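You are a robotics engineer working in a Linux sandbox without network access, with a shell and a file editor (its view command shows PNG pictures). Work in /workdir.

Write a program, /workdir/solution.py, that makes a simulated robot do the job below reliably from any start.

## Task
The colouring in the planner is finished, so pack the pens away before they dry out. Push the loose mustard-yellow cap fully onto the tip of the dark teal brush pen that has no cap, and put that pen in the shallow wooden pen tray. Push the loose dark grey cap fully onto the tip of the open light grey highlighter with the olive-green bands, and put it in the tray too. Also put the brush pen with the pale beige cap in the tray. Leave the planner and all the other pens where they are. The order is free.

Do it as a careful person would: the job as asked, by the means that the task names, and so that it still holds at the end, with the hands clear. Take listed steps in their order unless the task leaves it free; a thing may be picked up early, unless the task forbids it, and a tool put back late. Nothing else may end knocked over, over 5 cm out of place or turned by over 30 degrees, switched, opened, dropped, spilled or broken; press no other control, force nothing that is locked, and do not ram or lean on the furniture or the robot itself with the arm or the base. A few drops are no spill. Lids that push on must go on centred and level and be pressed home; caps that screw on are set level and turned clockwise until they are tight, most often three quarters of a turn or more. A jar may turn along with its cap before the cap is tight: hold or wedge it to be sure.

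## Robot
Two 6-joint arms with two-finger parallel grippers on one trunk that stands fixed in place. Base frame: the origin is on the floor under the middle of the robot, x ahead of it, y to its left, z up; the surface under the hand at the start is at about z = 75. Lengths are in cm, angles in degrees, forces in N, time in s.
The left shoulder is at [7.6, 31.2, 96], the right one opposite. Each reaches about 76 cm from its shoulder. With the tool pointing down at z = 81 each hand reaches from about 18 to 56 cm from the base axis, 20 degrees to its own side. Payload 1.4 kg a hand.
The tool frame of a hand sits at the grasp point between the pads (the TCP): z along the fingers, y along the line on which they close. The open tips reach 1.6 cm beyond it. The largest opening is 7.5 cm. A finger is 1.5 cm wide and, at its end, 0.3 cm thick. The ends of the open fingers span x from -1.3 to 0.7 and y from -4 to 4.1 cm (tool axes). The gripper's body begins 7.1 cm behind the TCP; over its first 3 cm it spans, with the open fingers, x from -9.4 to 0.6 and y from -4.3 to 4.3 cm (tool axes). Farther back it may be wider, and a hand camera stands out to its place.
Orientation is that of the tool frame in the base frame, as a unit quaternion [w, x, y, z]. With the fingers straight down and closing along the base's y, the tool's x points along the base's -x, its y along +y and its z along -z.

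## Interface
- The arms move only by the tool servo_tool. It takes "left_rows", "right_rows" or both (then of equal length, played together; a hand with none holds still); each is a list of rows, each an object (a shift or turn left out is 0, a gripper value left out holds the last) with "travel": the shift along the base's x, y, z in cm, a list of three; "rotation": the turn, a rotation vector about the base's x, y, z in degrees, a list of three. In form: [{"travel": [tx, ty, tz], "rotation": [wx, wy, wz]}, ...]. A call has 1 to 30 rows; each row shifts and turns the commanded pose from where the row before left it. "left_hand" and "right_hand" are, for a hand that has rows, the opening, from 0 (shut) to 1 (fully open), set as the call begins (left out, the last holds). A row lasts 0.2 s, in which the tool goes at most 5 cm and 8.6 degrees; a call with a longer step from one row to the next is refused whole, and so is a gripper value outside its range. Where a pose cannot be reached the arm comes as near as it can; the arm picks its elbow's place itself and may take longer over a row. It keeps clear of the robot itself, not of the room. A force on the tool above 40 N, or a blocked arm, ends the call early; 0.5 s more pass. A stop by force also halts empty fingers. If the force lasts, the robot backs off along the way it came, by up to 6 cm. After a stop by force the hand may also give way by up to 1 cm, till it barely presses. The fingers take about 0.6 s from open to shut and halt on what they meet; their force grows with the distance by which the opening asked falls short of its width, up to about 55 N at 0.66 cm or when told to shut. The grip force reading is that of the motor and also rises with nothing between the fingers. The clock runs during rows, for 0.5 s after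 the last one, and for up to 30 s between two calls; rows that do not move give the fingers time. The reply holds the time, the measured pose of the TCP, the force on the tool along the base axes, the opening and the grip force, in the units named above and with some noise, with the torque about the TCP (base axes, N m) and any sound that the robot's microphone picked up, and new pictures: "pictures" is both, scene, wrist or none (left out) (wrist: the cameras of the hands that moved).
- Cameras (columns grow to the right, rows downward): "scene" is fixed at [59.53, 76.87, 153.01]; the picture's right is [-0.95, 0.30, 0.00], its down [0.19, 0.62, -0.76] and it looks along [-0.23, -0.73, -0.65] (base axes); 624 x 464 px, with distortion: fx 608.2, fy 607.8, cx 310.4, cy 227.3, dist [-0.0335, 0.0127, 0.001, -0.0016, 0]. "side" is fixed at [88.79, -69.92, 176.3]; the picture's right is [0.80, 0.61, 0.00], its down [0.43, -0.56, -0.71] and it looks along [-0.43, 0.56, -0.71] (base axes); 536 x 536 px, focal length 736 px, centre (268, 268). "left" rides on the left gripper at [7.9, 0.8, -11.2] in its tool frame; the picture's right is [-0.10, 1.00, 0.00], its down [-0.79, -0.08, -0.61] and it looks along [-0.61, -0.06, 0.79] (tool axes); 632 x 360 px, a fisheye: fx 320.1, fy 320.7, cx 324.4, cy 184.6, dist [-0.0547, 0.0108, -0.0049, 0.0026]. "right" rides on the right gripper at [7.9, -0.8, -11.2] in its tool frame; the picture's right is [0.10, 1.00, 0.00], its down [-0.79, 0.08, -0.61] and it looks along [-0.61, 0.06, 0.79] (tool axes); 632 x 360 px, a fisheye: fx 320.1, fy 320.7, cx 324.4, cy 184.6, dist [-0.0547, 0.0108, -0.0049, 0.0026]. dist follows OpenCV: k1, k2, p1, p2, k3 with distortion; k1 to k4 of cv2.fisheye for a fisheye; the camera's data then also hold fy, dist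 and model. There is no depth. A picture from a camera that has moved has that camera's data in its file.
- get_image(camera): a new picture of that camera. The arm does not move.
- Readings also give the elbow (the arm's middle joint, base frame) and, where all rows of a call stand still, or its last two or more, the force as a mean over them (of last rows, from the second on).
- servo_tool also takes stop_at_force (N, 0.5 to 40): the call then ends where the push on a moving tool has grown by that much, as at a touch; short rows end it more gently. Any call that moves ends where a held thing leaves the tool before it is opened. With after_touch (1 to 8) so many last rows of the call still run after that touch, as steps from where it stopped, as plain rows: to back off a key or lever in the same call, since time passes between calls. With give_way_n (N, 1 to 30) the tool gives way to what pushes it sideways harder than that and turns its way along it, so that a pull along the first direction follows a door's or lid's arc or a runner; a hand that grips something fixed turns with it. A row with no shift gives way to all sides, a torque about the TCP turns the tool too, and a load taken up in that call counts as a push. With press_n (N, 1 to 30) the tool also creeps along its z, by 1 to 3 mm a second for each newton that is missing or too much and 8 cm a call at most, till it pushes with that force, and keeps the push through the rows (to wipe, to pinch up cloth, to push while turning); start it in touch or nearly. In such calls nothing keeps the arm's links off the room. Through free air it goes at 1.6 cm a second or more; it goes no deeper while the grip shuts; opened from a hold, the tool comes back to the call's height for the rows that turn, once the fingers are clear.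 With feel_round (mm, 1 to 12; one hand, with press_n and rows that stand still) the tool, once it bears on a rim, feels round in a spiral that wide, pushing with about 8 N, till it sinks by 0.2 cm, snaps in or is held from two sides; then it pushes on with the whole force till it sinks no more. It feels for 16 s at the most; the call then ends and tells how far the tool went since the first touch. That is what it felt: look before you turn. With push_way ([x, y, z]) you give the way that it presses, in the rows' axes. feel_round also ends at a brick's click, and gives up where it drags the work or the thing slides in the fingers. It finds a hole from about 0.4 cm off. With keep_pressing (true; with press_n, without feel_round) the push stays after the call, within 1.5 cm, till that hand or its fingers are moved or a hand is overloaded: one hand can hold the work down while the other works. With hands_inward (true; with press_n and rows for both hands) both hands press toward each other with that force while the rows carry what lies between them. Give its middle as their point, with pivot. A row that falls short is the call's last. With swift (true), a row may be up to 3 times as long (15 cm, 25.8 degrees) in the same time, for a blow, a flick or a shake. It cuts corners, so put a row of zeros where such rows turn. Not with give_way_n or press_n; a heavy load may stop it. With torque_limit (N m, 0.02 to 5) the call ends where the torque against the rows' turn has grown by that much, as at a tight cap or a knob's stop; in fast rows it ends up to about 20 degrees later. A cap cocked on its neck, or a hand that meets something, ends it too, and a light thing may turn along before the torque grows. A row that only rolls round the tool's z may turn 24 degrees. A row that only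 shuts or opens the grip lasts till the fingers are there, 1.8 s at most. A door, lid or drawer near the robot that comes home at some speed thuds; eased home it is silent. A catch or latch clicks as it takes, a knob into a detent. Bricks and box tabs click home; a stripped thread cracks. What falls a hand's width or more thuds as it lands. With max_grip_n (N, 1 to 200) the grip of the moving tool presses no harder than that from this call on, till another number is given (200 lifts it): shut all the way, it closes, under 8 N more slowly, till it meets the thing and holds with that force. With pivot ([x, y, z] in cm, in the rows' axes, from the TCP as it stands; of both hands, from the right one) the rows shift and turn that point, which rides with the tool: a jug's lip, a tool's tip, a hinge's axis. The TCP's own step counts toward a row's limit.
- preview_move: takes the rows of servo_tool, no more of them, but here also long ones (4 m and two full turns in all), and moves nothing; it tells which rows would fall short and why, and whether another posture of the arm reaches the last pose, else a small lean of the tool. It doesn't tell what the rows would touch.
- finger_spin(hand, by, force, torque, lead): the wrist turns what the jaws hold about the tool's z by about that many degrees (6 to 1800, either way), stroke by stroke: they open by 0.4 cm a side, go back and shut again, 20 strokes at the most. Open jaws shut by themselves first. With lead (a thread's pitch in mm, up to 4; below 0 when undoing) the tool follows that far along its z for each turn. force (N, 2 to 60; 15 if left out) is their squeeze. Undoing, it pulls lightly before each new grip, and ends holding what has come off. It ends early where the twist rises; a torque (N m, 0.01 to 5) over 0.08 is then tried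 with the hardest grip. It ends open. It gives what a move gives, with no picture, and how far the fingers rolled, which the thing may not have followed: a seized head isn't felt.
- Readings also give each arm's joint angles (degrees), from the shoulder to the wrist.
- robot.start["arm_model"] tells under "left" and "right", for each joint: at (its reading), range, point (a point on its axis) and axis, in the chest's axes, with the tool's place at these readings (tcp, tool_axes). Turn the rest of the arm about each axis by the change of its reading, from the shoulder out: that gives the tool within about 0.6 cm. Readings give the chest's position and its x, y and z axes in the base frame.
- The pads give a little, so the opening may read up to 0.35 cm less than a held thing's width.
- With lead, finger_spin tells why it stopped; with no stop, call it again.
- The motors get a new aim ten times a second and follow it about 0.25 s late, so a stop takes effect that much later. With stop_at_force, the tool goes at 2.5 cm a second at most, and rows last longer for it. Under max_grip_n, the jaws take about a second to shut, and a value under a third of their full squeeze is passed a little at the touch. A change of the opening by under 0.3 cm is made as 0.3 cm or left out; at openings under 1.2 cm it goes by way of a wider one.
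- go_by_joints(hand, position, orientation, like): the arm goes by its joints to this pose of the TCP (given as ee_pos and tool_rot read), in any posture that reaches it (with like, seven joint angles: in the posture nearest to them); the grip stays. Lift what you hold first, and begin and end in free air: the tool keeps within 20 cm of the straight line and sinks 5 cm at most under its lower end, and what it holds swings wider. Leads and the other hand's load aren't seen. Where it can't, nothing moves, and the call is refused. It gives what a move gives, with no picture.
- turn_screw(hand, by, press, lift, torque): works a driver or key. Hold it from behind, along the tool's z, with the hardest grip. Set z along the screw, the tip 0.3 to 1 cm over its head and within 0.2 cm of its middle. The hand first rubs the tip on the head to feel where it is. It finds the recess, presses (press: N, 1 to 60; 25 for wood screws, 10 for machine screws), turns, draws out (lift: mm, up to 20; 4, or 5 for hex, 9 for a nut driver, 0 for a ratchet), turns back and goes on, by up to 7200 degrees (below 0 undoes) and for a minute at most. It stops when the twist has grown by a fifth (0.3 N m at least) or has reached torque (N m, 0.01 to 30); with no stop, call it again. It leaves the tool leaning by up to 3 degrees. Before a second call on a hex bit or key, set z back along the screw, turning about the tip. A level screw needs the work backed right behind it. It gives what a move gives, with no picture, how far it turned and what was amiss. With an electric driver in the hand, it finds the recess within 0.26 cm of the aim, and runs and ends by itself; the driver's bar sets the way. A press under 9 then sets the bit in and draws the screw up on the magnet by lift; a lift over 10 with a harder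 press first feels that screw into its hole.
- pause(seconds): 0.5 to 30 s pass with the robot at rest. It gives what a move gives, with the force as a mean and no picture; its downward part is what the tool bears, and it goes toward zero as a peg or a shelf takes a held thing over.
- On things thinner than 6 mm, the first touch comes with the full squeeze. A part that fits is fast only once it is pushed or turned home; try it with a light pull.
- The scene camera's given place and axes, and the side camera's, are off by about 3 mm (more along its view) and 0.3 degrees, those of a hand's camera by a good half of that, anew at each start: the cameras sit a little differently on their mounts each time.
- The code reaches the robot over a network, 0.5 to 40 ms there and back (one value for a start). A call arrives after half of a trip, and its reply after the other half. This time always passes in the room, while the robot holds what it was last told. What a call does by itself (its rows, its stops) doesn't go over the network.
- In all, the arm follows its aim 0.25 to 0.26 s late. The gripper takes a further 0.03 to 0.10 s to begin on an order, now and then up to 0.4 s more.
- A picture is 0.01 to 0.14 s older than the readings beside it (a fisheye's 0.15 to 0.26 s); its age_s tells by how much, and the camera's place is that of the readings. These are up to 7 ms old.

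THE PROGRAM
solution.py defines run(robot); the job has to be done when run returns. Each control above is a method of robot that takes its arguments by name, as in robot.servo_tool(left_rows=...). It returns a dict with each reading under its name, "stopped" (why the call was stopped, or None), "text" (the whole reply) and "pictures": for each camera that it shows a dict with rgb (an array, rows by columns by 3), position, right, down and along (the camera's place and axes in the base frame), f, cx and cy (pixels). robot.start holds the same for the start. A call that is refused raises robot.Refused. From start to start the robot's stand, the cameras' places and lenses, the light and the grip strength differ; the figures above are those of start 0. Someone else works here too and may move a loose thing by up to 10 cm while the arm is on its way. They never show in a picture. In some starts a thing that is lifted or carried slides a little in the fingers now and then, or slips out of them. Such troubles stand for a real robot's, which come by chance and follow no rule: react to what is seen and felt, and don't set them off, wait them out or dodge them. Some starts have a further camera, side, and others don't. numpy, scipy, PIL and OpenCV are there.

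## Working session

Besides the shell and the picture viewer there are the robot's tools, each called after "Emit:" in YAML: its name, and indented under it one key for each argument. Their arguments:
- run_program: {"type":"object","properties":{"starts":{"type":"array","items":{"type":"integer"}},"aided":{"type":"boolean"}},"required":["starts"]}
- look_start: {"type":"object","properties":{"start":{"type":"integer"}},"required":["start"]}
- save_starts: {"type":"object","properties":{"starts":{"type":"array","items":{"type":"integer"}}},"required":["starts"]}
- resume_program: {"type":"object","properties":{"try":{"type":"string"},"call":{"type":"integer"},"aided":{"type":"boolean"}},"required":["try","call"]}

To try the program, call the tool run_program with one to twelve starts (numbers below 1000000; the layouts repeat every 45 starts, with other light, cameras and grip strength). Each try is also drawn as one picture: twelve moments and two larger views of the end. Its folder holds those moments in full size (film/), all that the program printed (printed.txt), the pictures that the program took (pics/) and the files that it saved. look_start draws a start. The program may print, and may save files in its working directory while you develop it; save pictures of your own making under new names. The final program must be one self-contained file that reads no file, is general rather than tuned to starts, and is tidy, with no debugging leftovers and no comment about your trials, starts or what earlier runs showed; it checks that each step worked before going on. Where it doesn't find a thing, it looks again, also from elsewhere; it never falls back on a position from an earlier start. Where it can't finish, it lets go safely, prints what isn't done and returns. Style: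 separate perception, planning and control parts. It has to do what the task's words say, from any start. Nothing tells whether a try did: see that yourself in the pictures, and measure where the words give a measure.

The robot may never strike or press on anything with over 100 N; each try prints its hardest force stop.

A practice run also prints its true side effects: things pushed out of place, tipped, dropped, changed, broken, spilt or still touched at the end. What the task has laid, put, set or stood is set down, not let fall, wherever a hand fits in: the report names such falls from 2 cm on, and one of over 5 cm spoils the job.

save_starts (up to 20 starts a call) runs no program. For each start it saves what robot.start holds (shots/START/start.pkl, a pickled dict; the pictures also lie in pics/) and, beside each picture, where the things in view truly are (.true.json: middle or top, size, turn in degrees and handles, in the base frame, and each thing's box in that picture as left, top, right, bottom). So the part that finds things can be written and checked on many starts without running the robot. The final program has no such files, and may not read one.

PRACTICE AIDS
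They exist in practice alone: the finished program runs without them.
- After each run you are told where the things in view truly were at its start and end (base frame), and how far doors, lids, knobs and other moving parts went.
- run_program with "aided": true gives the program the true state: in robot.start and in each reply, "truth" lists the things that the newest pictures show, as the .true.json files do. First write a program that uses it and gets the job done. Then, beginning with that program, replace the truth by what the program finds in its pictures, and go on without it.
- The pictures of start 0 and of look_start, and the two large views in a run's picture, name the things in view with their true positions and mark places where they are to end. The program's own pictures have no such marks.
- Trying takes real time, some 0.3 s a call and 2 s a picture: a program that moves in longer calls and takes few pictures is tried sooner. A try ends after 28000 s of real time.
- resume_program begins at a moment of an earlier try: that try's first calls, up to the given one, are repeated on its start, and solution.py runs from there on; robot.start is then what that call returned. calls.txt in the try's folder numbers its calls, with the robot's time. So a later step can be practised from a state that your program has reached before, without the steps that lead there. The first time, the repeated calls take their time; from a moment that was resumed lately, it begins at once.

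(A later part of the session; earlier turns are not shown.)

```bash
cd /workdir; ls; wc -l src/*.py; cat src/a_geometry.py src/d_planning.py
```

```text
dev
old
out
pics
runs
shots
solution.py
src
start0
   374 src/a_geometry.py
   213 src/b_camera.py
   576 src/c_things.py
   326 src/d_planning.py
   202 src/e_control.py
   441 src/f_job.py
  2132 total
"""Cap the open brush pen and the highlighter, and pack them and the beige-capped pen into the tray.

Lengths are in cm, angles in degrees, forces in N.  The parts, in order:
geometry and models, perception, planning, control, and the job itself.
"""

import contextlib
import copy
import itertools
from dataclasses import dataclass

import cv2
import numpy as np
from scipy import ndimage
from scipy.spatial.transform import Rotation

# ======================================================================
# Geometry and models
# ======================================================================

TABLE_Z = 75.0
UP = np.array([0.0, 0.0, 1.0])
DOWN = np.array([1e-4, 0.0, -1.0])  # a hair off plumb, so that it has a heading


def norm(v):
    return np.linalg.norm(v, axis=-1)


def unit(v):
    v = np.asarray(v, float)
    return v / norm(v)[..., None]


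def dot(a, b):
    return (a * b).sum(-1)


def apply(matrix, v):
    return (matrix @ np.asarray(v, float)[..., None])[..., 0]


def angle_between(a, b):
    return np.degrees(np.arccos(np.clip(dot(unit(a), unit(b)), -1, 1)))


def turn_about(axis, degrees):
    """Rotation matrices about one axis, for any array of angles."""
    cross = np.cross(np.eye(3), axis)
    a = np.radians(degrees)[..., None, None]
    return np.eye(3) + np.sin(a) * cross + (1 - np.cos(a)) * (cross @ cross)


def turn(vector):
    return Rotation.from_rotvec(vector, degrees=True).as_matrix()


def turn_vector(matrix):
    return Rotation.from_matrix(matrix).as_rotvec(degrees=True)


def direction(heading, rise=0.0):
    h, r = np.broadcast_arrays(np.radians(heading), np.radians(rise))
    return np.stack([np.cos(h) * np.cos(r), np.sin(h) * np.cos(r), np.sin(r)], -1)


def heading_of(v):
    return np.degrees(np.arctan2(v[..., 1], v[..., 0]))


def hand_axes(way, roll=0.0, lean=0.0):
    """Tool axes with the camera toward `way` and the fingers down, then rolled
    about that way and leant away from the camera's side."""
    way = unit(way)
    across = unit(np.cross(way, UP))
    upright = np.stack([way, across, np.cross(way, across)], -1)
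    return upright @ turn_about([1, 0, 0], roll) @ turn_about([0, 1, 0], lean)


def grid(*axes):
    """All combinations of the given values, as flat arrays."""
    return [a.ravel() for a in np.meshgrid(*[np.asarray(a, float) for a in axes], indexing="ij")]


class Kinematics:
    """One arm's chain.  `error` holds what calibration finds: six joint offsets,
    a shift and a tilt of the arm's foot, and a shift of the lens on the hand."""

    READINGS = [0, 1, 3, 4, 5, 6]
    STIFFNESS = np.array([80.0, 80.0, 80.0, 10.0, 10.0, 10.0])  # N m / rad
    USUAL_ERROR = np.array([0, 0, 0.4, 0, 0, 0, 0, 0, -0.14, 0, -0.86, 0, 0, 0])

    def __init__(self, start, side):
        model = start["arm_model"][side]
        chest, origin = np.array(start["chest axes"]).T, np.array(start["chest position"])
        self.side = side
        self.error = self.USUAL_ERROR.copy()
        self.rest = np.array(model["at"])[self.READINGS]
        self.points = np.array(model["point"])[self.READINGS] @ chest.T + origin
        self.axes = unit(np.array(model["axis"])[self.READINGS] @ chest.T)
        self.tcp = chest @ np.array(model["tcp"]) + origin
        self.tool = Rotation.from_matrix(chest @ np.array(model["tool_axes"]).T).as_matrix()

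        tcp, tool, joints, axes = self.chain(np.array([0.0, 0.0, 90.0, 90.0, 90.0, 0.0]))
        upper, fore = joints[2] - joints[1], joints[3] - joints[2]
        self.foot = np.array([joints[0, 0], joints[0, 1], joints[1, 2]])
        self.shoulder = joints[1, 0] - joints[0, 0]
        self.lengths = np.hypot(upper[0], upper[2]), np.hypot(fore[0], fore[2]), joints[3, 2] - joints[4, 2]
        self.straight = np.degrees(np.arctan2(fore[2], fore[0]))
        self.wrist = tool.T @ (np.array([joints[5, 0], joints[5, 1], joints[4, 2]]) - tcp)
        self.signs = np.sign([axes[0, 2], axes[4, 0], axes[5, 2]])
        self.low, self.high = np.array(model["range"], float)[self.READINGS].T
        self.high[0] = 85
        self.low[2], self.high[2] = self.straight + 15, 160
        self.low[4], self.high[4] = self.low[4] + 15, self.high[4] - 15

    def chain(self, q):
        """TCP, tool axes, joint points and joint axes, as the motors read them."""
        axes_now, shift = np.broadcast_to(np.eye(3), q.shape[:-1] + (3, 3)), 0.0
        points, axes = [], []
        for i, (point, axis) in enumerate(zip(self.points, self.axes)):
            points.append(axes_now @ point + shift)
            axes.append(axes_now @ axis)
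            axes_now = axes_now @ turn_about(axis, q[..., i] - self.rest[i])
            shift = points[-1] - axes_now @ point
        return axes_now @ self.tcp + shift, axes_now @ self.tool, np.stack(points, -2), np.stack(axes, -2)

    def read_joints(self, tcp, tool):
        """Joint angles for a pose as the motors read it."""
        upper, fore, link = self.lengths
        wrist = tcp + tool @ self.wrist - self.foot
        azimuth = heading_of(wrist)
        out, across = direction(azimuth), direction(azimuth + 90)
        x, z = tool[..., 0], tool[..., 2]
        sway = np.arcsin(np.clip(dot(z, across), -1, 1))
        pitch = np.arctan2(dot(z, out), z[..., 2]) % (2 * np.pi)
        home = np.cos(pitch)[..., None] * out - np.sin(pitch)[..., None] * UP
        spin = np.arctan2(-dot(np.cross(home, x), z), dot(home, x))
        reach = norm(wrist[..., :2]) - link * np.sin(pitch) - self.shoulder
        height = wrist[..., 2] - link * np.cos(pitch)
        bend = np.arccos(np.clip((reach**2 + height**2 - upper**2 - fore**2) / (2 * upper * fore), -1, 1))
        lift = np.degrees(np.arctan2(reach, height) - np.arctan2(fore * np.sin(bend), upper + fore * np.cos(bend)))
        elbow = np.degrees(bend) + self.straight
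        return np.stack([self.signs[0] * azimuth, lift, elbow, np.degrees(pitch) - lift - elbow,
                         90 + self.signs[1] * np.degrees(sway), self.signs[2] * np.degrees(spin)], -1)

    def sag(self, q):
        """How far the joints yield to the arm's own weight, unseen by the motors."""
        upper, fore, pitch = np.moveaxis(np.radians(np.cumsum(q[..., 1:4], -1) - [0, self.straight, 0]), -1, 0)
        none = np.zeros_like(fore)
        return np.stack([none, 0.47 * np.sin(upper), 0.3 * np.sin(fore), 0.63 * np.sin(pitch),
                         -0.27 * np.cos(np.radians(q[..., 4])) * np.cos(pitch), none], -1)

    def pose(self, q, error=None):
        """True TCP and tool axes at these joint readings."""
        error = self.error if error is None else error
        tcp, tool, _, _ = self.chain(q + error[:6] + self.sag(q))
        tilt = turn([error[9], error[10], 0.0])
        return self.foot + error[6:9] + (tcp - self.foot) @ tilt.T, tilt @ tool

    def joints(self, tcp, tool):
        """Joint readings that truly put the tool there."""
        tilt = turn([self.error[9], self.error[10], 0.0])
        tcp = self.foot + (np.asarray(tcp, float) - self.foot - self.error[6:9]) @ tilt
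        q = self.read_joints(tcp, tilt.T @ tool) - self.error[:6]
        return q - self.sag(q - self.sag(q))

    def margin(self, q):
        """Degrees left to the nearest joint limit or stretched posture; below 0 out of reach."""
        bent = np.minimum(q[..., 2], q[..., 2] + self.error[2]) - self.low[2]
        return np.minimum(np.minimum(q - self.low, self.high - q).min(-1), bent)

    def strain(self, q, force, at):
        """How far beyond q the soft joints must be aimed to exert this force at that point."""
        _, _, points, axes = self.chain(q)
        torque = dot(np.cross(axes, (at[..., None, :] - points) / 100), force[..., None, :])
        return np.degrees(torque / self.STIFFNESS)

    def body(self, q):
        """Centres of the balls (radii: BODY_RADII) that enclose the hand and the arm."""
        tcp, tool = self.pose(q)
        _, _, points, axes = self.chain(q + self.error[:6])
        points = points + self.error[6:9]
        hand = tcp[..., None, :] + HAND_BALLS[:, :3] @ np.swapaxes(tool, -1, -2)
        motor = hand[..., -1, :] + 6.0 * self.signs[1] * axes[..., 4, :]
        links = [points[..., end, :] + share * (points[..., end - 1, :] - points[..., end, :])
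                 for end in (3, 2) for share in np.linspace(0, 0.8, 5)]
        return np.concatenate([hand, np.stack([motor] + links, -2)], -2)


# Balls round the hand in tool axes (x, y, z, radius): fingers, palm, camera, wrist.
HAND_BALLS = np.array([
    [0.0, 0, 0.7, 0.9], [-0.9, 0, -1.6, 1.9], [-1.7, 0, -4.6, 3.1],
    [-1.5, 2.5, -8.2, 2.8], [-1.5, -2.5, -8.2, 2.8], [-7.3, 2.5, -8.2, 2.8], [-7.3, -2.5, -8.2, 2.8],
    [9.4, 0, -12.2, 2.4], [4.0, 0, -13.3, 1.6], [-4.4, 0, -12.5, 3.4], [-4.4, 0, -16.6, 3.4]])
FINGER_BALLS = 3
BODY_RADII = np.r_[HAND_BALLS[:, 3], 4.0, 4.8, 4.0, 4.0, 4.0, 4.0, 5.0, 4.4, 4.4, 4.4, 4.4]
PLATFORM = np.array([[-10.0, -43.3, 79.8], [16.4, 43.3, 85.9]])


@dataclass(eq=False)
class Kind:
    """How a pen or cap looks, by the distance back from its front (the tip, the mouth, or a capped pen's cap).

    grip:    where the pads hold it best
    outline: (from, to, radius at each, +1 where it is bluer than wood, -1 where yellower)
    steps:   (place, radius, sign of the change in blueness going back, whether it is an end)
    colours: (from, to, colour)
    darkness: how much being darker than wood counts as being bluer
    ring:    the place of a shiny ring, where nothing else tells its ends apart
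    patch:   (from, to, colour) of the part by which a cap is known among other things
    """

    name: str
    length: float
    radius: float
    grip: float
    outline: tuple
    steps: tuple
    colours: tuple
    darkness: float = 0.0
    ring: float = 0.0
    patch: tuple = ()

    @property
    def stations(self):
        """Places along the outline, with the radius and the sign at each."""
        return np.transpose([(s, np.interp(s, (a, b), (ra, rb)), sign) for a, b, ra, rb, sign in self.outline
                             for s in np.arange(a, b + 0.01, 0.2)])

    def under(self, cap, depth, name):
        """This pen with the cap pushed `depth` onto it."""
        shift = cap.length - depth
        outline = [(cap.length - b, cap.length - a, rb, ra, sign) for a, b, ra, rb, sign in cap.outline]
        outline += [(a + shift, b + shift, *rest) for a, b, *rest in self.outline if a > depth]
        steps = [(cap.length - s, r, -sign, end) for s, r, sign, end in cap.steps if s > 0]
        steps += [(s + shift, *rest) for s, *rest in self.steps if s > depth + 0.4]
        colours = [(a + shift, b + shift, colour) for a, b, colour in self.colours if a > depth]
        colours += [(cap.length - b, cap.length - a, colour) for a, b, colour in cap.colours if a > 0]
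        length = self.length + shift
        return Kind(name, length, self.radius, 0.42 * length, tuple(outline), tuple(steps), tuple(colours), cap.darkness / 2)


BRUSH_PEN = Kind(
    "open brush pen", 17.9, 0.5, 4.9,
    ((1.15, 2.2, 0.23, 0.41, 1), (2.3, 3.7, 0.42, 0.42, 1), (3.95, 14.4, 0.5, 0.5, 1), (14.5, 17.6, 0.5, 0.42, 1)),
    ((0.95, 0.2, 1, False), (17.9, 0.42, -1, True)),
    ((7.0, 11.0, "teal"), (15.0, 17.4, "teal"), (1.9, 3.6, "teal"), (-1.6, -0.4, "wood"), (-0.2, 0.5, "warm"),
     (18.6, 19.0, "warm")))
MUSTARD_CAP = Kind(
    "mustard cap", 4.8, 0.61, 4.0,
    ((0.2, 1.5, 0.65, 0.65, 1), (1.95, 4.55, 0.65, 0.63, -1)),
    ((0.0, 0.62, 1, True), (1.7, 0.62, -1, False), (4.8, 0.6, 1, True)),
    ((0.45, 1.25, "teal"), (2.3, 4.3, "mustard"), (-1.5, -0.7, "warm"), (5.5, 6.0, "warm")),
    patch=(1.7, 4.8, "mustard"))
BEIGE_CAP = Kind(
    "beige cap", 4.8, 0.61, 4.0, MUSTARD_CAP.outline[:1], MUSTARD_CAP.steps[:2],
    ((0.45, 1.25, "teal"), (2.4, 4.2, "beige")))
HIGHLIGHTER = Kind(
    "open highlighter", 12.4, 0.55, 4.3,
    ((0.75, 1.55, 0.3, 0.43, 1), (1.65, 2.3, 0.45, 0.45, 1), (5.3, 11.9, 0.55, 0.55, 1)),
    ((0.5, 0.25, 1, False), (2.7, 0.55, -1, False), (3.22, 0.55, 1, False), (3.63, 0.55, -1, False),
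     (4.15, 0.55, 1, False), (4.56, 0.55, -1, False), (5.08, 0.55, 1, False), (12.4, 0.3, -1, True)),
    ((5.5, 11.8, "light"), (2.8, 5.0, "banded"), (1.1, 2.3, "light"), (-1.3, -0.4, "warm"), (13.1, 13.6, "warm")))
GREY_CAP = Kind(
    "grey cap", 3.6, 0.55, 2.75,
    ((0.2, 2.45, 0.55, 0.55, 1), (3.2, 3.45, 0.55, 0.55, 1)),
    ((0.0, 0.55, 1, True), (3.6, 0.5, -1, True)),
    ((0.5, 3.2, "dark"), (-1.6, -0.9, "warm"), (4.5, 5.2, "warm")),
    darkness=0.45, ring=2.85, patch=(0.0, 3.6, "slate"))


class Pair:
    """An open pen, its cap, how deep the tip goes in, and the two as one."""

    def __init__(self, pen, cap, depth, name):
        self.pen, self.cap, self.depth = pen, cap, depth
        self.capped = pen.under(cap, depth, name)


PAIRS = (Pair(HIGHLIGHTER, GREY_CAP, 2.4, "capped highlighter"), Pair(BRUSH_PEN, MUSTARD_CAP, 3.8, "capped brush pen"))
BEIGE_PEN = BRUSH_PEN.under(BEIGE_CAP, 3.8, "beige-capped pen")


@dataclass
class Rod:
    """A pen or cap in place: its front, and the way that the front points.  Both may be arrays of places."""

    kind: Kind
    front: np.ndarray
    way: np.ndarray

    def at(self, back):
        return self.front - np.asarray(back, float)[..., None] * self.way

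    def along(self, back):
        return self.front[..., None, :] - np.asarray(back, float)[:, None] * self.way[..., None, :]

    def spine(self, count=7):
        return self.along(np.linspace(0, self.kind.length, count))

    @property
    def middle(self):
        return self.at(self.kind.length / 2)

    @property
    def standing(self):
        return np.all(self.way[..., 2] < -0.9)

    @property
    def as_array(self):
        return Rod(self.kind, self.front[None], self.way[None])

    @property
    def pad_place(self):
        """For a rod in tool axes: how far behind its front the pads hold it."""
        return (self.front - UP) @ self.way

    @property
    def centred(self):
        """For a rod in tool axes: its place once the pads have closed on it."""
        way = unit(self.way * [1, 0, 1])
        return Rod(self.kind, self.at(self.pad_place) * [1, 0, 1] + self.pad_place * way, way)

    def pick(self, index):
        return Rod(self.kind, self.front[index], self.way[index])

    def distance(self, points):
        """The level distance from the rod's surface to each point."""
        offset, run = (points - self.front)[..., :2], -self.kind.length * self.way[:2]
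        share = np.clip(offset @ run / (run @ run + 1e-9), 0, 1)
        return norm(offset - share[..., None] * run) - self.kind.radius

    def in_hand(self, tcp, tool):
        return Rod(self.kind, (self.front - tcp) @ tool, self.way @ tool)

    def carried(self, tcp, tool):
        return Rod(self.kind, tcp + apply(tool, self.front), apply(tool, self.way))
< truncated lines 356-425 >
...1) - held.kind.radius)


def figure(kin, q, held):
    """Centres and radii of balls round an arm and its load."""
    if held is None:
        return kin.body(q), BODY_RADII
    return np.concatenate([kin.body(q), held.carried(*kin.pose(q)).spine(9)], -2), np.r_[BODY_RADII, np.full(9, 0.8)]


def gap_between(centres, radii, others, other_radii):
    gaps = norm(centres[..., :, None, :] - others[..., None, :, :]) - radii[:, None] - other_radii
    return gaps.min((-1, -2))


def gap_to_room(scene, centres, radii, ignoring=None):
    """How far balls stay from the robot's platform and from caps that stand upright."""
    gaps = norm(np.maximum(np.maximum(PLATFORM[0] - centres, centres - PLATFORM[1]), 0))
    for rod in scene.rods.values():
        if rod.standing and rod.kind is not ignoring:
            gaps = np.minimum(gaps, norm(centres - rod.at(rod.kind.length - 0.5)) - 1.2)
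    return (gaps - radii).min(-1)


def penalty(value, least, weight):
    """A cost that rises as a margin shrinks, and is endless below the least one allowed."""
    return np.where(value > least, weight / np.maximum(value, least), np.inf)


def posture_cost(scene, kin, tcp, tool, ignoring):
    """How near each pose comes to the arm's limits and to the room; endless if it cannot be taken."""
    margin = np.minimum(kin.margin(kin.joints(tcp, tool)), kin.margin(kin.joints(tcp + HOVER * UP, tool)))
    cost, fine = np.full(margin.shape, np.inf), margin > 3
    centres, radii = to_base(tcp[fine], tool[fine], HAND_BALLS[:, :3]), HAND_BALLS[:, 3].copy()
    radii[:FINGER_BALLS] += 0.7
    above = (centres[..., 2] - radii)[..., FINGER_BALLS:].min(-1) - Tray.RIM_Z
    beside = np.minimum(*[gap_to_room(scene, centres + lift * UP, radii, ignoring) for lift in (0, HOVER)])
    cost[fine] = penalty(margin[fine] - 2, 1, 8) + penalty(np.minimum(above, beside), 0.6, 1)
    return cost


def reach(scene, kin, held, places, rolls):
    """For a rod in the hand and each of an array of resting places: the cost, and the hand's best roll."""
    if places.standing:
        rolls = np.arange(-180.0, 180, 10)
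    tcp, tool = holding_pose(held, Rod(held.kind, places.front[:, None], places.way[:, None]), rolls)
    cost = posture_cost(scene, kin, tcp, tool, held.kind) + (0 if places.standing else (rolls / 15) ** 2)
    room = np.maximum(scene.room(places.at(held.pad_place), held.kind), 0.2)
    return cost.min(1) + 1 / room + 10 * np.maximum(1.3 - room, 0), rolls[cost.argmin(1)]


def resting_pose(scene, held, place, roll):
    """The pose of a hand whose load is at a resting place, with the fingertips not below the floor."""
    tcp, tool = holding_pose(held, place, roll)
    tips = fingertips(tcp, tool, 2 * held.kind.radius)[:, 2].min()
    return tcp + max(scene.floor(place.middle) - tips, 0) * UP, tool


def resting_places(scene, kind, middles, ways):
    """Places for a lying rod, and the least room along each."""
    middles = middles * [1, 1, 0] + (scene.floor(middles) + kind.radius)[:, None] * UP
    places = Rod(kind, middles + ways * kind.length / 2, ways)
    return places, scene.room(places.spine(int(kind.length) + 1), kind).min(1)


def staging_places(scene, rod, upright):
    """Free places at which to put a thing down for another grip, and a cost for each."""
    kind = rod.kind
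    x, y, heading = grid(np.arange(20, 52, 2), np.arange(-38, 39, 2), [0] if upright else np.arange(0, 360, 20))
    if upright:
        places = Rod(kind, np.c_[x, y, np.full(len(x), TABLE_Z)], np.tile(DOWN, (len(x), 1)))
        room = np.where(scene.tray.inside(places.front) < 0, scene.room(places.front, kind) - 1.5, 0)
    else:
        places, room = resting_places(scene, kind, np.c_[x, y, 0 * x], direction(heading))
    cost = penalty(np.minimum(room, 4), 1.7, 4) + 0.02 * norm(places.middle - rod.middle) + 3 * upright
    free = np.isfinite(cost)
    return places.pick(free), cost[free]


def tray_places(scene, kind):
    """Free places for a pen in the tray, and a cost for each that spreads three pens evenly."""
    tray, wall = scene.tray, -Tray.INNER[1]
    slots = wall + (tray.edge - wall) * np.array([0.22, 0.5, 0.78])
    slack = np.clip(Tray.INNER[0] - kind.length / 2 - 1.5, 0, 2)
    along, across, sense = grid(np.unique([-slack, 0, slack]), np.linspace(slots[0] - 0.7, slots[2] + 0.7, 21), [-1, 1])
    places, _ = resting_places(scene, kind, tray.point(along, across, 0), sense[:, None] * tray.axes[0])
    room = scene.room(places.along(np.linspace(2.5, kind.length - 2.5, 7)), kind).min(1)
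    return places, penalty(room, 0.9, 1) + 3 * np.abs(across[:, None] - slots).min(1) + 0.1 * np.abs(along)


def dipped(place, end, shift):
    """A pen over its place, shifted toward its front (end 1) or its rear (-1), with that end dipped to the floor."""
    half, way = place.kind.length / 2, unit(place.way - 0.085 * end * UP)
    middle = place.middle + end * shift * place.way + (half * abs(way[2]) + 0.15) * UP
    return Rod(place.kind, middle + half * way, way)


@dataclass
class Hold:
    """A way to take a thing: the arm, the thing's place in the hand, and a cost for the hand's lean."""

    arm: object
    held: Rod
    cost: float


def holds_for(arms, kind, upright):
    """The holds worth trying."""
    for arm in arms:
        if upright:
            for lean in (50, 60):
                way = direction(0, lean)
                yield Hold(arm, Rod(kind, 0.8 * UP + (kind.length - 0.55) * way, way), (lean - 50) / 20)
            continue
        backs = {kind.grip, kind.length / 2} | ({0.7 * kind.length} if kind.length > 10 else set())
        for back, sense, lean in zip(*grid(sorted(backs), [1, -1], [-33, -24, -12, 0, 12])):
            way = direction(0, lean)
            depth = TIP_Z + (TIP_X * abs(way[2]) - kind.radius) / way[0]
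            yield Hold(arm, Rod(kind, depth * UP + back * sense * way, sense * way), (lean / 30) ** 2)


def capping_cost(held, pair):
    """How well a hold suits pushing the cap on: the front must be free, and on the camera's side of the hand."""
    back = held.pad_place
    least, most = (pair.depth + 0.85, held.kind.grip + 1.2) if held.kind is pair.pen else (1.9, held.kind.length)
    fits = held.kind in (pair.pen, pair.cap) and held.way[0] > 0 and held.way[2] > -0.45 and least < back < most
    return 2 * abs(back - held.kind.grip) if fits else np.inf


@dataclass
class Step:
    """The next hold for a thing.  With `places` it is to be put down again; `onward` is the cost from each."""

    cost: float
    hold: Hold
    places: Rod = None
    onward: np.ndarray = None


class Routes:
    """What it costs to take a resting thing with each hold, where it is and at each place where it could be put."""

    def __init__(self, scene, arms, rod, scatter):
        self.scene, self.holds = scene, list(holds_for(arms, rod.kind, rod.standing))
        self.places, self.place_cost = staging_places(scene, rod, rod.standing)
        self.now = scatter(self.costs(rod.as_array)[:, 0] + [hold.cost for hold in self.holds])
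        self.staged = None

    def costs(self, places):
        return np.array([reach(self.scene, hold.arm.kin, hold.held, places, PICK_ROLLS)[0] for hold in self.holds])

    def best(self, wish):
        """The first step of the cheapest route to a hold, each of which `wish` gives a cost."""
        goal = value = np.array([wish(hold) for hold in self.holds])
        onward = None
        if (self.now + goal).min() > REGRIP_COST + 2 and len(self.place_cost):
            if self.staged is None:
                self.staged = self.costs(self.places)
            leaning = np.array([hold.cost for hold in self.holds])
            for _ in range(2):
                onward = (self.staged + (value + leaning)[:, None]).min(0) + self.place_cost + REGRIP_COST
                value = np.minimum(goal, (self.staged + onward).min(1))
        best = (self.now + value).argmin()
        staging = (self.places, onward) if value[best] < goal[best] else ()
        return Step(self.now[best] + value[best], self.holds[best], *staging)


MEETING_ROLLS = np.arange(-70.0, 71, 10)
PUSH = 18.0
MOST_LAG = 9.4  # the servo takes an arm for blocked whose TCP is much farther behind its aim
STAND_OFF = 2.5


@dataclass
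class Meeting:
    """Where pen and cap are brought together: the pen's tip, its direction, and the rolls of both hands.
    The pen's hand has role 0, the cap's has role 1."""

    tip: np.ndarray
    way: np.ndarray
    rolls: tuple

    def push(self, role):
        return self.way * (1 - 2 * role)

    def pose(self, held, role, gap=0.0):
        """A hand's pose with its load's front this far short of the meeting point."""
        return holding_pose(held, Rod(held.kind, self.tip - gap * self.push(role), self.push(role)), self.rolls[role])


def pushing_cost(scene, arm, meeting, role, gap):
    """The cost of each of an array of meetings for one arm: its limits, the strain of the push,
    the height, and whether its camera sees the meeting against bare wood."""
    kin, (tcp, tool) = arm.kin, meeting.pose(arm.held, role, gap)
    q = kin.joints(tcp, tool)
    cost = np.full(q.shape[:-1], np.inf)
    fine = kin.margin(q) > 6
    tcp, tool, q = tcp[fine], tool[fine], q[fine]
    way, tip = (np.broadcast_to(v, fine.shape + (3,))[fine] for v in (meeting.push(role), meeting.tip))
    aim = q + kin.strain(q, PUSH * way, tip)
    aimed = kin.pose(aim)
    eye = to_base(tcp + gap * way, tool, np.array([[7.9, 0, -11.2]]))
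    rays = tip[:, None] + np.array([-4.0, -2, 0, 2, 4])[:, None] * way[:, None] - eye
    behind = eye + rays * (TABLE_Z - eye[..., 2:]) / np.minimum(rays[..., 2:], -1e-3)
    ends = tcp, tcp - (STAND_OFF + 1 - gap) * role * way
    cost[fine] = (np.maximum(*[posture_cost(scene, kin, end, tool, None) for end in ends])
                  + penalty(kin.margin(aim), 3, 6) + penalty(MOST_LAG - norm(aimed[0] - tcp), 0.1, 2)
                  + penalty(gap_to_room(scene, to_base(*aimed, HAND_BALLS[:, :3]), HAND_BALLS[:, 3]), 1.2, 2)
                  + penalty(np.minimum(*[lowest(end, tool, arm.held, 3.0) for end in ends]) - Tray.RIM_Z, 1.0, 1)
                  + (np.abs(aim - q).max(-1) / 16) ** 4 + np.clip(1.5 - scene.room(behind), 0, 1.5).sum(-1))
    return cost


def plan_meeting(scene, arms, pair, scatter):
    """The best meeting for the pen's arm and the cap's arm, or None."""
    x, y, z, heading, rise = grid(np.arange(22, 47, 3), np.arange(-30, 31, 3), TABLE_Z + np.array([4.6, 7]),
                                  np.arange(0, 360, 15), [-15, 0, 15])
    free = ~scene.tray.taken(np.c_[x, y, z])
    tips, ways, gaps = np.c_[x, y, z][free], direction(heading, rise)[free], (0.0, -pair.depth)
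    place_cost = scatter(0.3 * (tips[:, 2] - TABLE_Z) + np.maximum(2.5 - scene.room(tips), 0))
    everywhere = Meeting(tips[:, None], ways[:, None], (MEETING_ROLLS,) * 2)
    costs = [pushing_cost(scene, arm, everywhere, role, gaps[role]) for role, arm in enumerate(arms)]

    sample = Meeting(np.zeros(3), direction(0), (MEETING_ROLLS[:, None], MEETING_ROLLS[None]))
    hands = [to_base(*sample.pose(arm.held, role, gaps[role]), HAND_BALLS[:, :3]) for role, arm in enumerate(arms)]
    apart = np.abs(MEETING_ROLLS[:, None] + MEETING_ROLLS)
    together = penalty(gap_between(hands[0], HAND_BALLS[:, 3], hands[1], HAND_BALLS[:, 3]), 0.3, 1)
    together += np.where(apart >= 50, ((apart - 90) / 25) ** 2, np.inf)

    usable = np.flatnonzero(np.isfinite(costs[0].min(1) + costs[1].min(1)))
    total = (costs[0] + place_cost[:, None])[usable, :, None] + costs[1][usable, None] + together
    ranked = np.argsort(total, axis=None)[:min(3000, np.isfinite(total).sum())]
    meetings = (Meeting(tips[usable[place]], ways[usable[place]], (MEETING_ROLLS[first], MEETING_ROLLS[second]))
                for place, first, second in zip(*np.unravel_index(ranked, total.shape)))
    meetings = itertools.islice((meeting for meeting in meetings if arms_stay_apart(arms, meeting, gaps)), 60)
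    return next((meeting for meeting in meetings if arms_get_there(scene, arms, meeting)), None)


def arms_stay_apart(arms, meeting, gaps):
    """Whether the arms keep clear of each other at a meeting, and so do the poses that they aim for in the push."""
    bodies = []
    for role, arm in enumerate(arms):
        q = arm.kin.joints(*meeting.pose(arm.held, role, gaps[role]))
        strain = arm.kin.strain(q, PUSH * meeting.push(role), meeting.tip)
        bodies.append(arm.kin.body(q + np.array([0, 0.65, 1.0])[:, None] * strain)[:, FINGER_BALLS:])
    radii = BODY_RADII[FINGER_BALLS:]
    return (gap_between(bodies[0], radii, bodies[1], radii) > [1.0, 0.6, 0.2]).all()


def arms_get_there(scene, arms, meeting):
    """Whether there is a way to a meeting for the pen's arm, and then one for the cap's."""
    arms = [copy.copy(arm) for arm in arms]
    for role, arm in enumerate(arms):
        goal = arm.kin.joints(*meeting.pose(arm.held, role, role * STAND_OFF))
        if plan_path(scene, arm, arms[1 - role], goal) is None:
            return False
        arm.q = goal
    return True


def waiting_pose(arm):
    """A pose at the arm's own side, out of the other's way; a load stays low over the table."""
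    tcp, tool = np.array([31.0, 42.0 * arm.sign, TABLE_Z + 18]), hand_axes(direction(180 + 10 * arm.sign))
    if arm.held:
        tcp[2] += CLEAR_Z - lowest(tcp, tool, arm.held, arm.opening)
    return tcp, tool


DETOURS = sorted(np.transpose(grid([0, 3, 6, 10, -4], [0, 2.5, 6, 11], [0, 6, 12])), key=lambda d: np.abs(d) @ [1, 2, 1])


def plan_path(scene, arm, other, goal):
    """Joint angles that lead an arm to `goal` above the things on the table, or None.  The joints turn evenly,
    on a detour outward, upward or to the arm's own side where something is in the way; only near its ends
    may the path be as tight as they are."""
    kin = arm.kin
    length = max(np.abs(goal - arm.q).max() / 6, norm(kin.pose(goal)[0] - arm.pose[0]) / 2.5)
    share = np.linspace(0, 1, int(length) + 3)[:, None]
    plain, tool = kin.pose(arm.q + share * (goal - arm.q))
    ways = np.stack(np.broadcast_arrays(unit((plain - kin.foot) * [1, 1, 0]), UP, [0, arm.sign, 0]), -1)
    obstacle = figure(other.kin, other.q, other.held)
    if gap_between(*figure(kin, goal, arm.held), *obstacle) < 0.3:
        return None
    for detour in DETOURS:
        tcp = plain + np.sin(np.pi * share) * (ways @ detour)
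        tcp[:, 2] += np.maximum(CLEAR_Z - lowest(tcp, tool, arm.held, arm.opening), 0)
        path = kin.joints(tcp, tool)
        balls = figure(kin, path, arm.held)
        slack = np.array([gap_to_room(scene, *balls) - 1.2, gap_between(*balls, *obstacle) - 2.5, kin.margin(path) / 3 - 1])
        near_ends = [slack[:, [end]] - 0.15 + 0.25 * norm(tcp - tcp[end]) for end in (0, -1)]
        if (slack >= np.minimum(np.minimum(*near_ends), 0)).all():
            return np.vstack([path, goal])
    return None
```

```bash
cd /workdir; cat src/e_control.py
```

```text
# ======================================================================
# Control
# ======================================================================

FULL_OPENING = 7.5
OVERSHOOT = 0.5
DRAG = np.array([0.28, 0.62, 0.31, 0.3, 0.32, 0.28])  # by which friction keeps each joint behind its aim


class Trouble(Exception):
    """A step did not work out; the table has to be looked at again."""


class Arm:
    """One arm: its measured joint angles `q`, its commanded ones `aim`, and the rod that it holds, in tool axes.
    A joint comes to rest short of its aim by `bias`, and by `drag` against the way that it moved."""

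    def __init__(self, start, side):
        self.side, self.sign = side, 1 if side == "left" else -1
        self.kin, self.held = Kinematics(start, side), None
        self.read(start)
        self.aim, self.bias, self.drag, self.lessons = self.q, np.zeros(6), DRAG, 0

    def read(self, reply):
        tool = Rotation.from_quat(np.roll(reply[self.side + "_tool_rot"], -1)).as_matrix()
        self.q = self.kin.read_joints(np.array(reply[self.side + "_ee_pos"]), tool)
        self.opening = reply[self.side + "_grip_width"]

    @property
    def pose(self):
        return self.kin.pose(self.q)

    @property
    def load(self):
        return self.held.carried(*self.pose)

    @property
    def grips(self):
        return -0.45 < self.opening - 2 * self.held.kind.radius < 0.55

    def sight_load(self, view):
        """Note by the hand's own view how its load now sits.  Gives whether the view shows that."""
        fit = fit_held(self.held, view)
        if fit.good:
            self.held = fit.rod.in_hand(*self.pose)
        return fit.good

    def learn(self, goal, way):
        """Correct bias and drag by what a short move missed; most so in a new posture."""
        gain, self.lessons = max(0.6 - 0.1 * self.lessons, 0.3), self.lessons + 1
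        self.bias = np.clip(self.bias + gain * (goal - self.q), -2, 2)
        self.drag = np.clip(self.drag + gain / 3 * (goal - self.q) * way, 0.7 * DRAG, 1.5 * DRAG)

    def regain_aim(self):
        """In free air: correct an aim of which track was lost at a stop.  Gives whether it was."""
        astray = np.abs(self.aim - self.q).max() > 2
        if astray:
            self.aim, self.bias = self.q, np.zeros(6)
        return astray

    def rows(self, path, pace):
        """Servo rows that take the commanded pose through these joint angles, each within a pace and a swing."""
        tcps, tools, _, _ = self.kin.chain(np.vstack([self.aim, path]))
        rows = []
        for shift, spin in zip(np.diff(tcps, axis=0), turn_vector(tools[1:] @ np.swapaxes(tools[:-1], 1, 2))):
            count = int(max(norm(shift) / pace, norm(spin) / 7.5)) + 1
            rows += [{"travel": (shift / count).tolist(), "rotation": (spin / count).tolist()}] * count
        return rows


class Rig:
    """Both arms' motions and cameras."""

    def __init__(self, robot, scene):
        self.robot, self.scene, self.heard = robot, scene, []
        self.arms = Arm(robot.start, "left"), Arm(robot.start, "right")

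    def other(self, arm):
        return self.arms[arm is self.arms[0]]

    def read(self, reply):
        for arm in self.arms:
            arm.read(reply)
        return reply

    def play(self, paths, pace=3.5, rest=2, opening=None):
        """Run the arms' commanded poses along their paths together."""
        rows = {arm: arm.rows(path, pace) for arm, path in paths.items()}
        leads = {arm: arm.aim - arm.q for arm in paths}
        total = max(map(len, rows.values())) + rest
        for first in range(0, total, 30):
            call = {arm.side + "_rows": (own + [{}] * total)[first:min(first + 30, total)] for arm, own in rows.items()}
            if opening is not None:
                call.update({arm.side + "_hand": opening / FULL_OPENING for arm in paths})
            try:
                reply = self.read(self.robot.servo_tool(**call))
            except self.robot.Refused as refusal:
                reply = {"stopped": str(refusal)}
            self.heard += str(reply.get("heard") or "").split()
            if reply["stopped"] or "out of reach" in reply["text"]:
                for arm in paths:
                    arm.aim = arm.q if reply["stopped"] else arm.q + leads[arm]
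                raise Trouble(f"a move was cut short: {reply['stopped'] or 'out of reach'}")
        for arm, path in paths.items():
            arm.aim = path[-1]

    def check_grips(self):
        """Make sure that whatever is meant to be held still is."""
        lost = [arm for arm in self.arms if arm.held and not arm.grips]
        names = " and the ".join(arm.held.kind.name for arm in lost)
        for arm in lost:
            arm.held = None
        if lost:
            raise Trouble(f"the {names} is not between the fingers")

    def set_fingers(self, arm, opening):
        self.play({arm: [arm.aim]}, rest=3, opening=opening)

    def let_go(self, arm, wider):
        width, arm.held = max(2 * arm.held.kind.radius, arm.opening), None
        self.set_fingers(arm, width + wider)

    def travel(self, arm, tcp, tool, opening=None):
        """Bring a hand to a pose over the things on the table."""
        goal = arm.kin.joints(tcp, tool)
        for _ in range(2):
            path = plan_path(self.scene, arm, self.other(arm), goal) if arm.kin.margin(goal) > 0 else None
            if path is None:
                raise Trouble(f"the {arm.side} hand has no free way")
            self.play({arm: path}, opening=opening)
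            self.check_grips()
            arm.lessons = 0
            if not arm.regain_aim():
                return
        raise Trouble(f"the {arm.side} hand fell short")

    def glide(self, arm, tcp, tool, tries=1, tolerance=0.06, opening=None, pace=0.8):
        """Move a hand straight to a pose, aiming each joint beyond its friction.  Gives how far off it ends."""
        for _ in range(tries):
            start, attitude = arm.pose
            share = np.linspace(0, 1, int(norm(tcp - start) / pace) + 2)[:, None]
            path = arm.kin.joints(start + share * (tcp - start), turn(share * turn_vector(tool @ attitude.T)) @ attitude)
            if arm.kin.margin(path[-1]) < 0:
                raise Trouble(f"the {arm.side} hand is at the end of its reach")
            way = np.sign(path[-1] - arm.q) * (np.abs(path[-1] - arm.q) > 0.04)
            aims = path + way * arm.drag
            self.play({arm: np.vstack([aims, *[aims[-1]] * 3, path[-1]]) + arm.bias}, rest=0, opening=opening)
            arm.learn(path[-1], way)
            self.check_grips()
            if norm(arm.pose[0] - tcp) < tolerance:
                break
        return arm.pose[0] - tcp

    def touch(self, arm, tcp, tool, pace=0.8):
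        """Glide toward a pose from which something may keep the hand; nothing is learnt from falling short."""
        learnt = arm.bias, arm.drag, arm.lessons
        off = self.glide(arm, tcp, tool, pace=pace)
        arm.bias, arm.drag, arm.lessons = learnt
        return off

    def land(self, arm, tcp, tool):
        """Lower a hand gently till it bears on something at about this pose.  Gives how far above that it stays."""
        return self.touch(arm, tcp - OVERSHOOT * UP, tool, pace=0.3)[2] - OVERSHOOT

    def shift(self, arm, by):
        tcp, tool = arm.pose
        return self.touch(arm, tcp + by, tool)

    def stand_by(self, arm):
        """Take a hand to its waiting pose; if the other hand bars the way, that one goes first."""
        other, (tcp, tool) = self.other(arm), waiting_pose(arm)
        if norm(arm.pose[0] - tcp) > 2:
            if plan_path(self.scene, arm, other, arm.kin.joints(tcp, tool)) is None:
                self.travel(other, *waiting_pose(other))
            self.travel(arm, tcp, tool)

    def recover(self):
        """After trouble: note what has been lost, raise both hands, and part them if they are close."""
        for arm in self.arms:
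            if arm.held and not arm.grips:
                arm.held = None
        for arm, other in (self.arms, self.arms[::-1]):
            by = max(CLEAR_Z - lowest(*arm.pose, arm.held, arm.opening), 0) * UP
            if gap_between(*figure(arm.kin, arm.q, arm.held), *figure(other.kin, other.q, other.held)) < 4:
                wider = by + 2.5 * unit((arm.pose[0] - other.pose[0]) * [1, 1, 0])
                if np.isfinite(posture_cost(self.scene, arm.kin, (arm.pose[0] + wider)[None], arm.pose[1][None], None)):
                    by = wider
            if norm(by) > 0.5:
                with contextlib.suppress(Trouble):
                    self.shift(arm, by)

    def look(self, *arms):
        """New views from these hands' cameras, each with the other arm masked."""
        reply = self.read(self.robot.servo_tool(**{arm.side + "_rows": [{}] for arm in arms}, pictures="wrist"))
        self.check_grips()
        views = [View(reply["pictures"][arm.side], arm.kin, arm.q, arm.opening) for arm in arms]
        for view, other in zip(views, map(self.other, arms)):
            view.hide_fingers(*other.pose, other.opening, 6)
            view.hide_balls(other.kin.body(other.q)[FINGER_BALLS:], BODY_RADII[FINGER_BALLS:])
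        return views
```

```bash
cd /workdir; sed -n 350,380p src/a_geometry.py; echo ......; sed -n 1,50p src/d_planning.py
```

```text
    INNER = np.array([9.9, 12.0])
    WALL = 0.5
    FLOOR_Z = TABLE_Z + 0.5
    RIM_Z = TABLE_Z + 1.6

    @property
    def axes(self):
        return direction([self.heading, self.heading + 90])

    @property
    def frame(self):
        return np.r_[self.middle, TABLE_Z], turn_about(UP, np.float64(self.heading))

    def local(self, points):
        return (points[..., :2] - self.middle) @ self.axes[:, :2].T

    def point(self, along, across, z):
        return np.r_[self.middle, z] + np.stack(np.broadcast_arrays(along, across), -1) @ self.axes

    def inside(self, points):
        """How far within the walls the points are; below 0 outside."""
        return (self.INNER - np.abs(self.local(points))).min(-1)

    def taken(self, points):
        return (self.inside(points) > -self.WALL) & (self.local(points)[..., 1] > self.edge - 0.3)
......


# ======================================================================
# Planning
# ======================================================================

HOVER = 4.3
CLEAR_Z = TABLE_Z + 4.4
TIP_X, TIP_Z = 0.72, 1.57
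PICK_ROLLS = np.array([-10.0, 0.0, 10.0])
PUT_ROLLS = np.array([-15.0, -8.0, 0.0, 8.0, 15.0])
REGRIP_COST = 4.0


def holding_pose(held, rod, roll):
    """The TCP and tool axes that bring a rod in the hand to this place, with the hand rolled about it."""
    fingers = unit(UP - held.way * held.way[2])
    tool = hand_axes(rod.way, roll) @ np.array([held.way, np.cross(fingers, held.way), fingers])
    return rod.front - tool @ held.front, tool


def to_base(tcp, tool, points):
    return tcp[..., None, :] + points @ np.swapaxes(tool, -1, -2)


def fingertips(tcp, tool, opening):
    return to_base(tcp, tool, np.transpose(grid([-TIP_X, TIP_X], np.array([-1, 1]) * (opening / 2 + 0.15), [TIP_Z])))


def lowest(tcp, tool, held, opening):
    """The height of the lowest point of a hand and its load."""
    low = (to_base(tcp, tool, HAND_BALLS[:, :3])[..., 2] - HAND_BALLS[:, 3]).min(-1)
    low = np.minimum(low, fingertips(tcp, tool, opening)[..., 2].min(-1))
    return low if held is None else np.minimum(low, held.carried(tcp, tool).spine(2)[..., 2].min(-1) - held.kind.radius)


def figure(kin, q, held):
    """Centres and radii of balls round an arm and its load."""
    if held is None:
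        return kin.body(q), BODY_RADII
    return np.concatenate([kin.body(q), held.carried(*kin.pose(q)).spine(9)], -2), np.r_[BODY_RADII, np.full(9, 0.8)]


def gap_between(centres, radii, others, other_radii):
    gaps = norm(centres[..., :, None, :] - others[..., None, :, :]) - radii[:, None] - other_radii
    return gaps.min((-1, -2))


def gap_to_room(scene, centres, radii, ignoring=None):
    """How far balls stay from the robot's platform and from caps that stand upright."""
```

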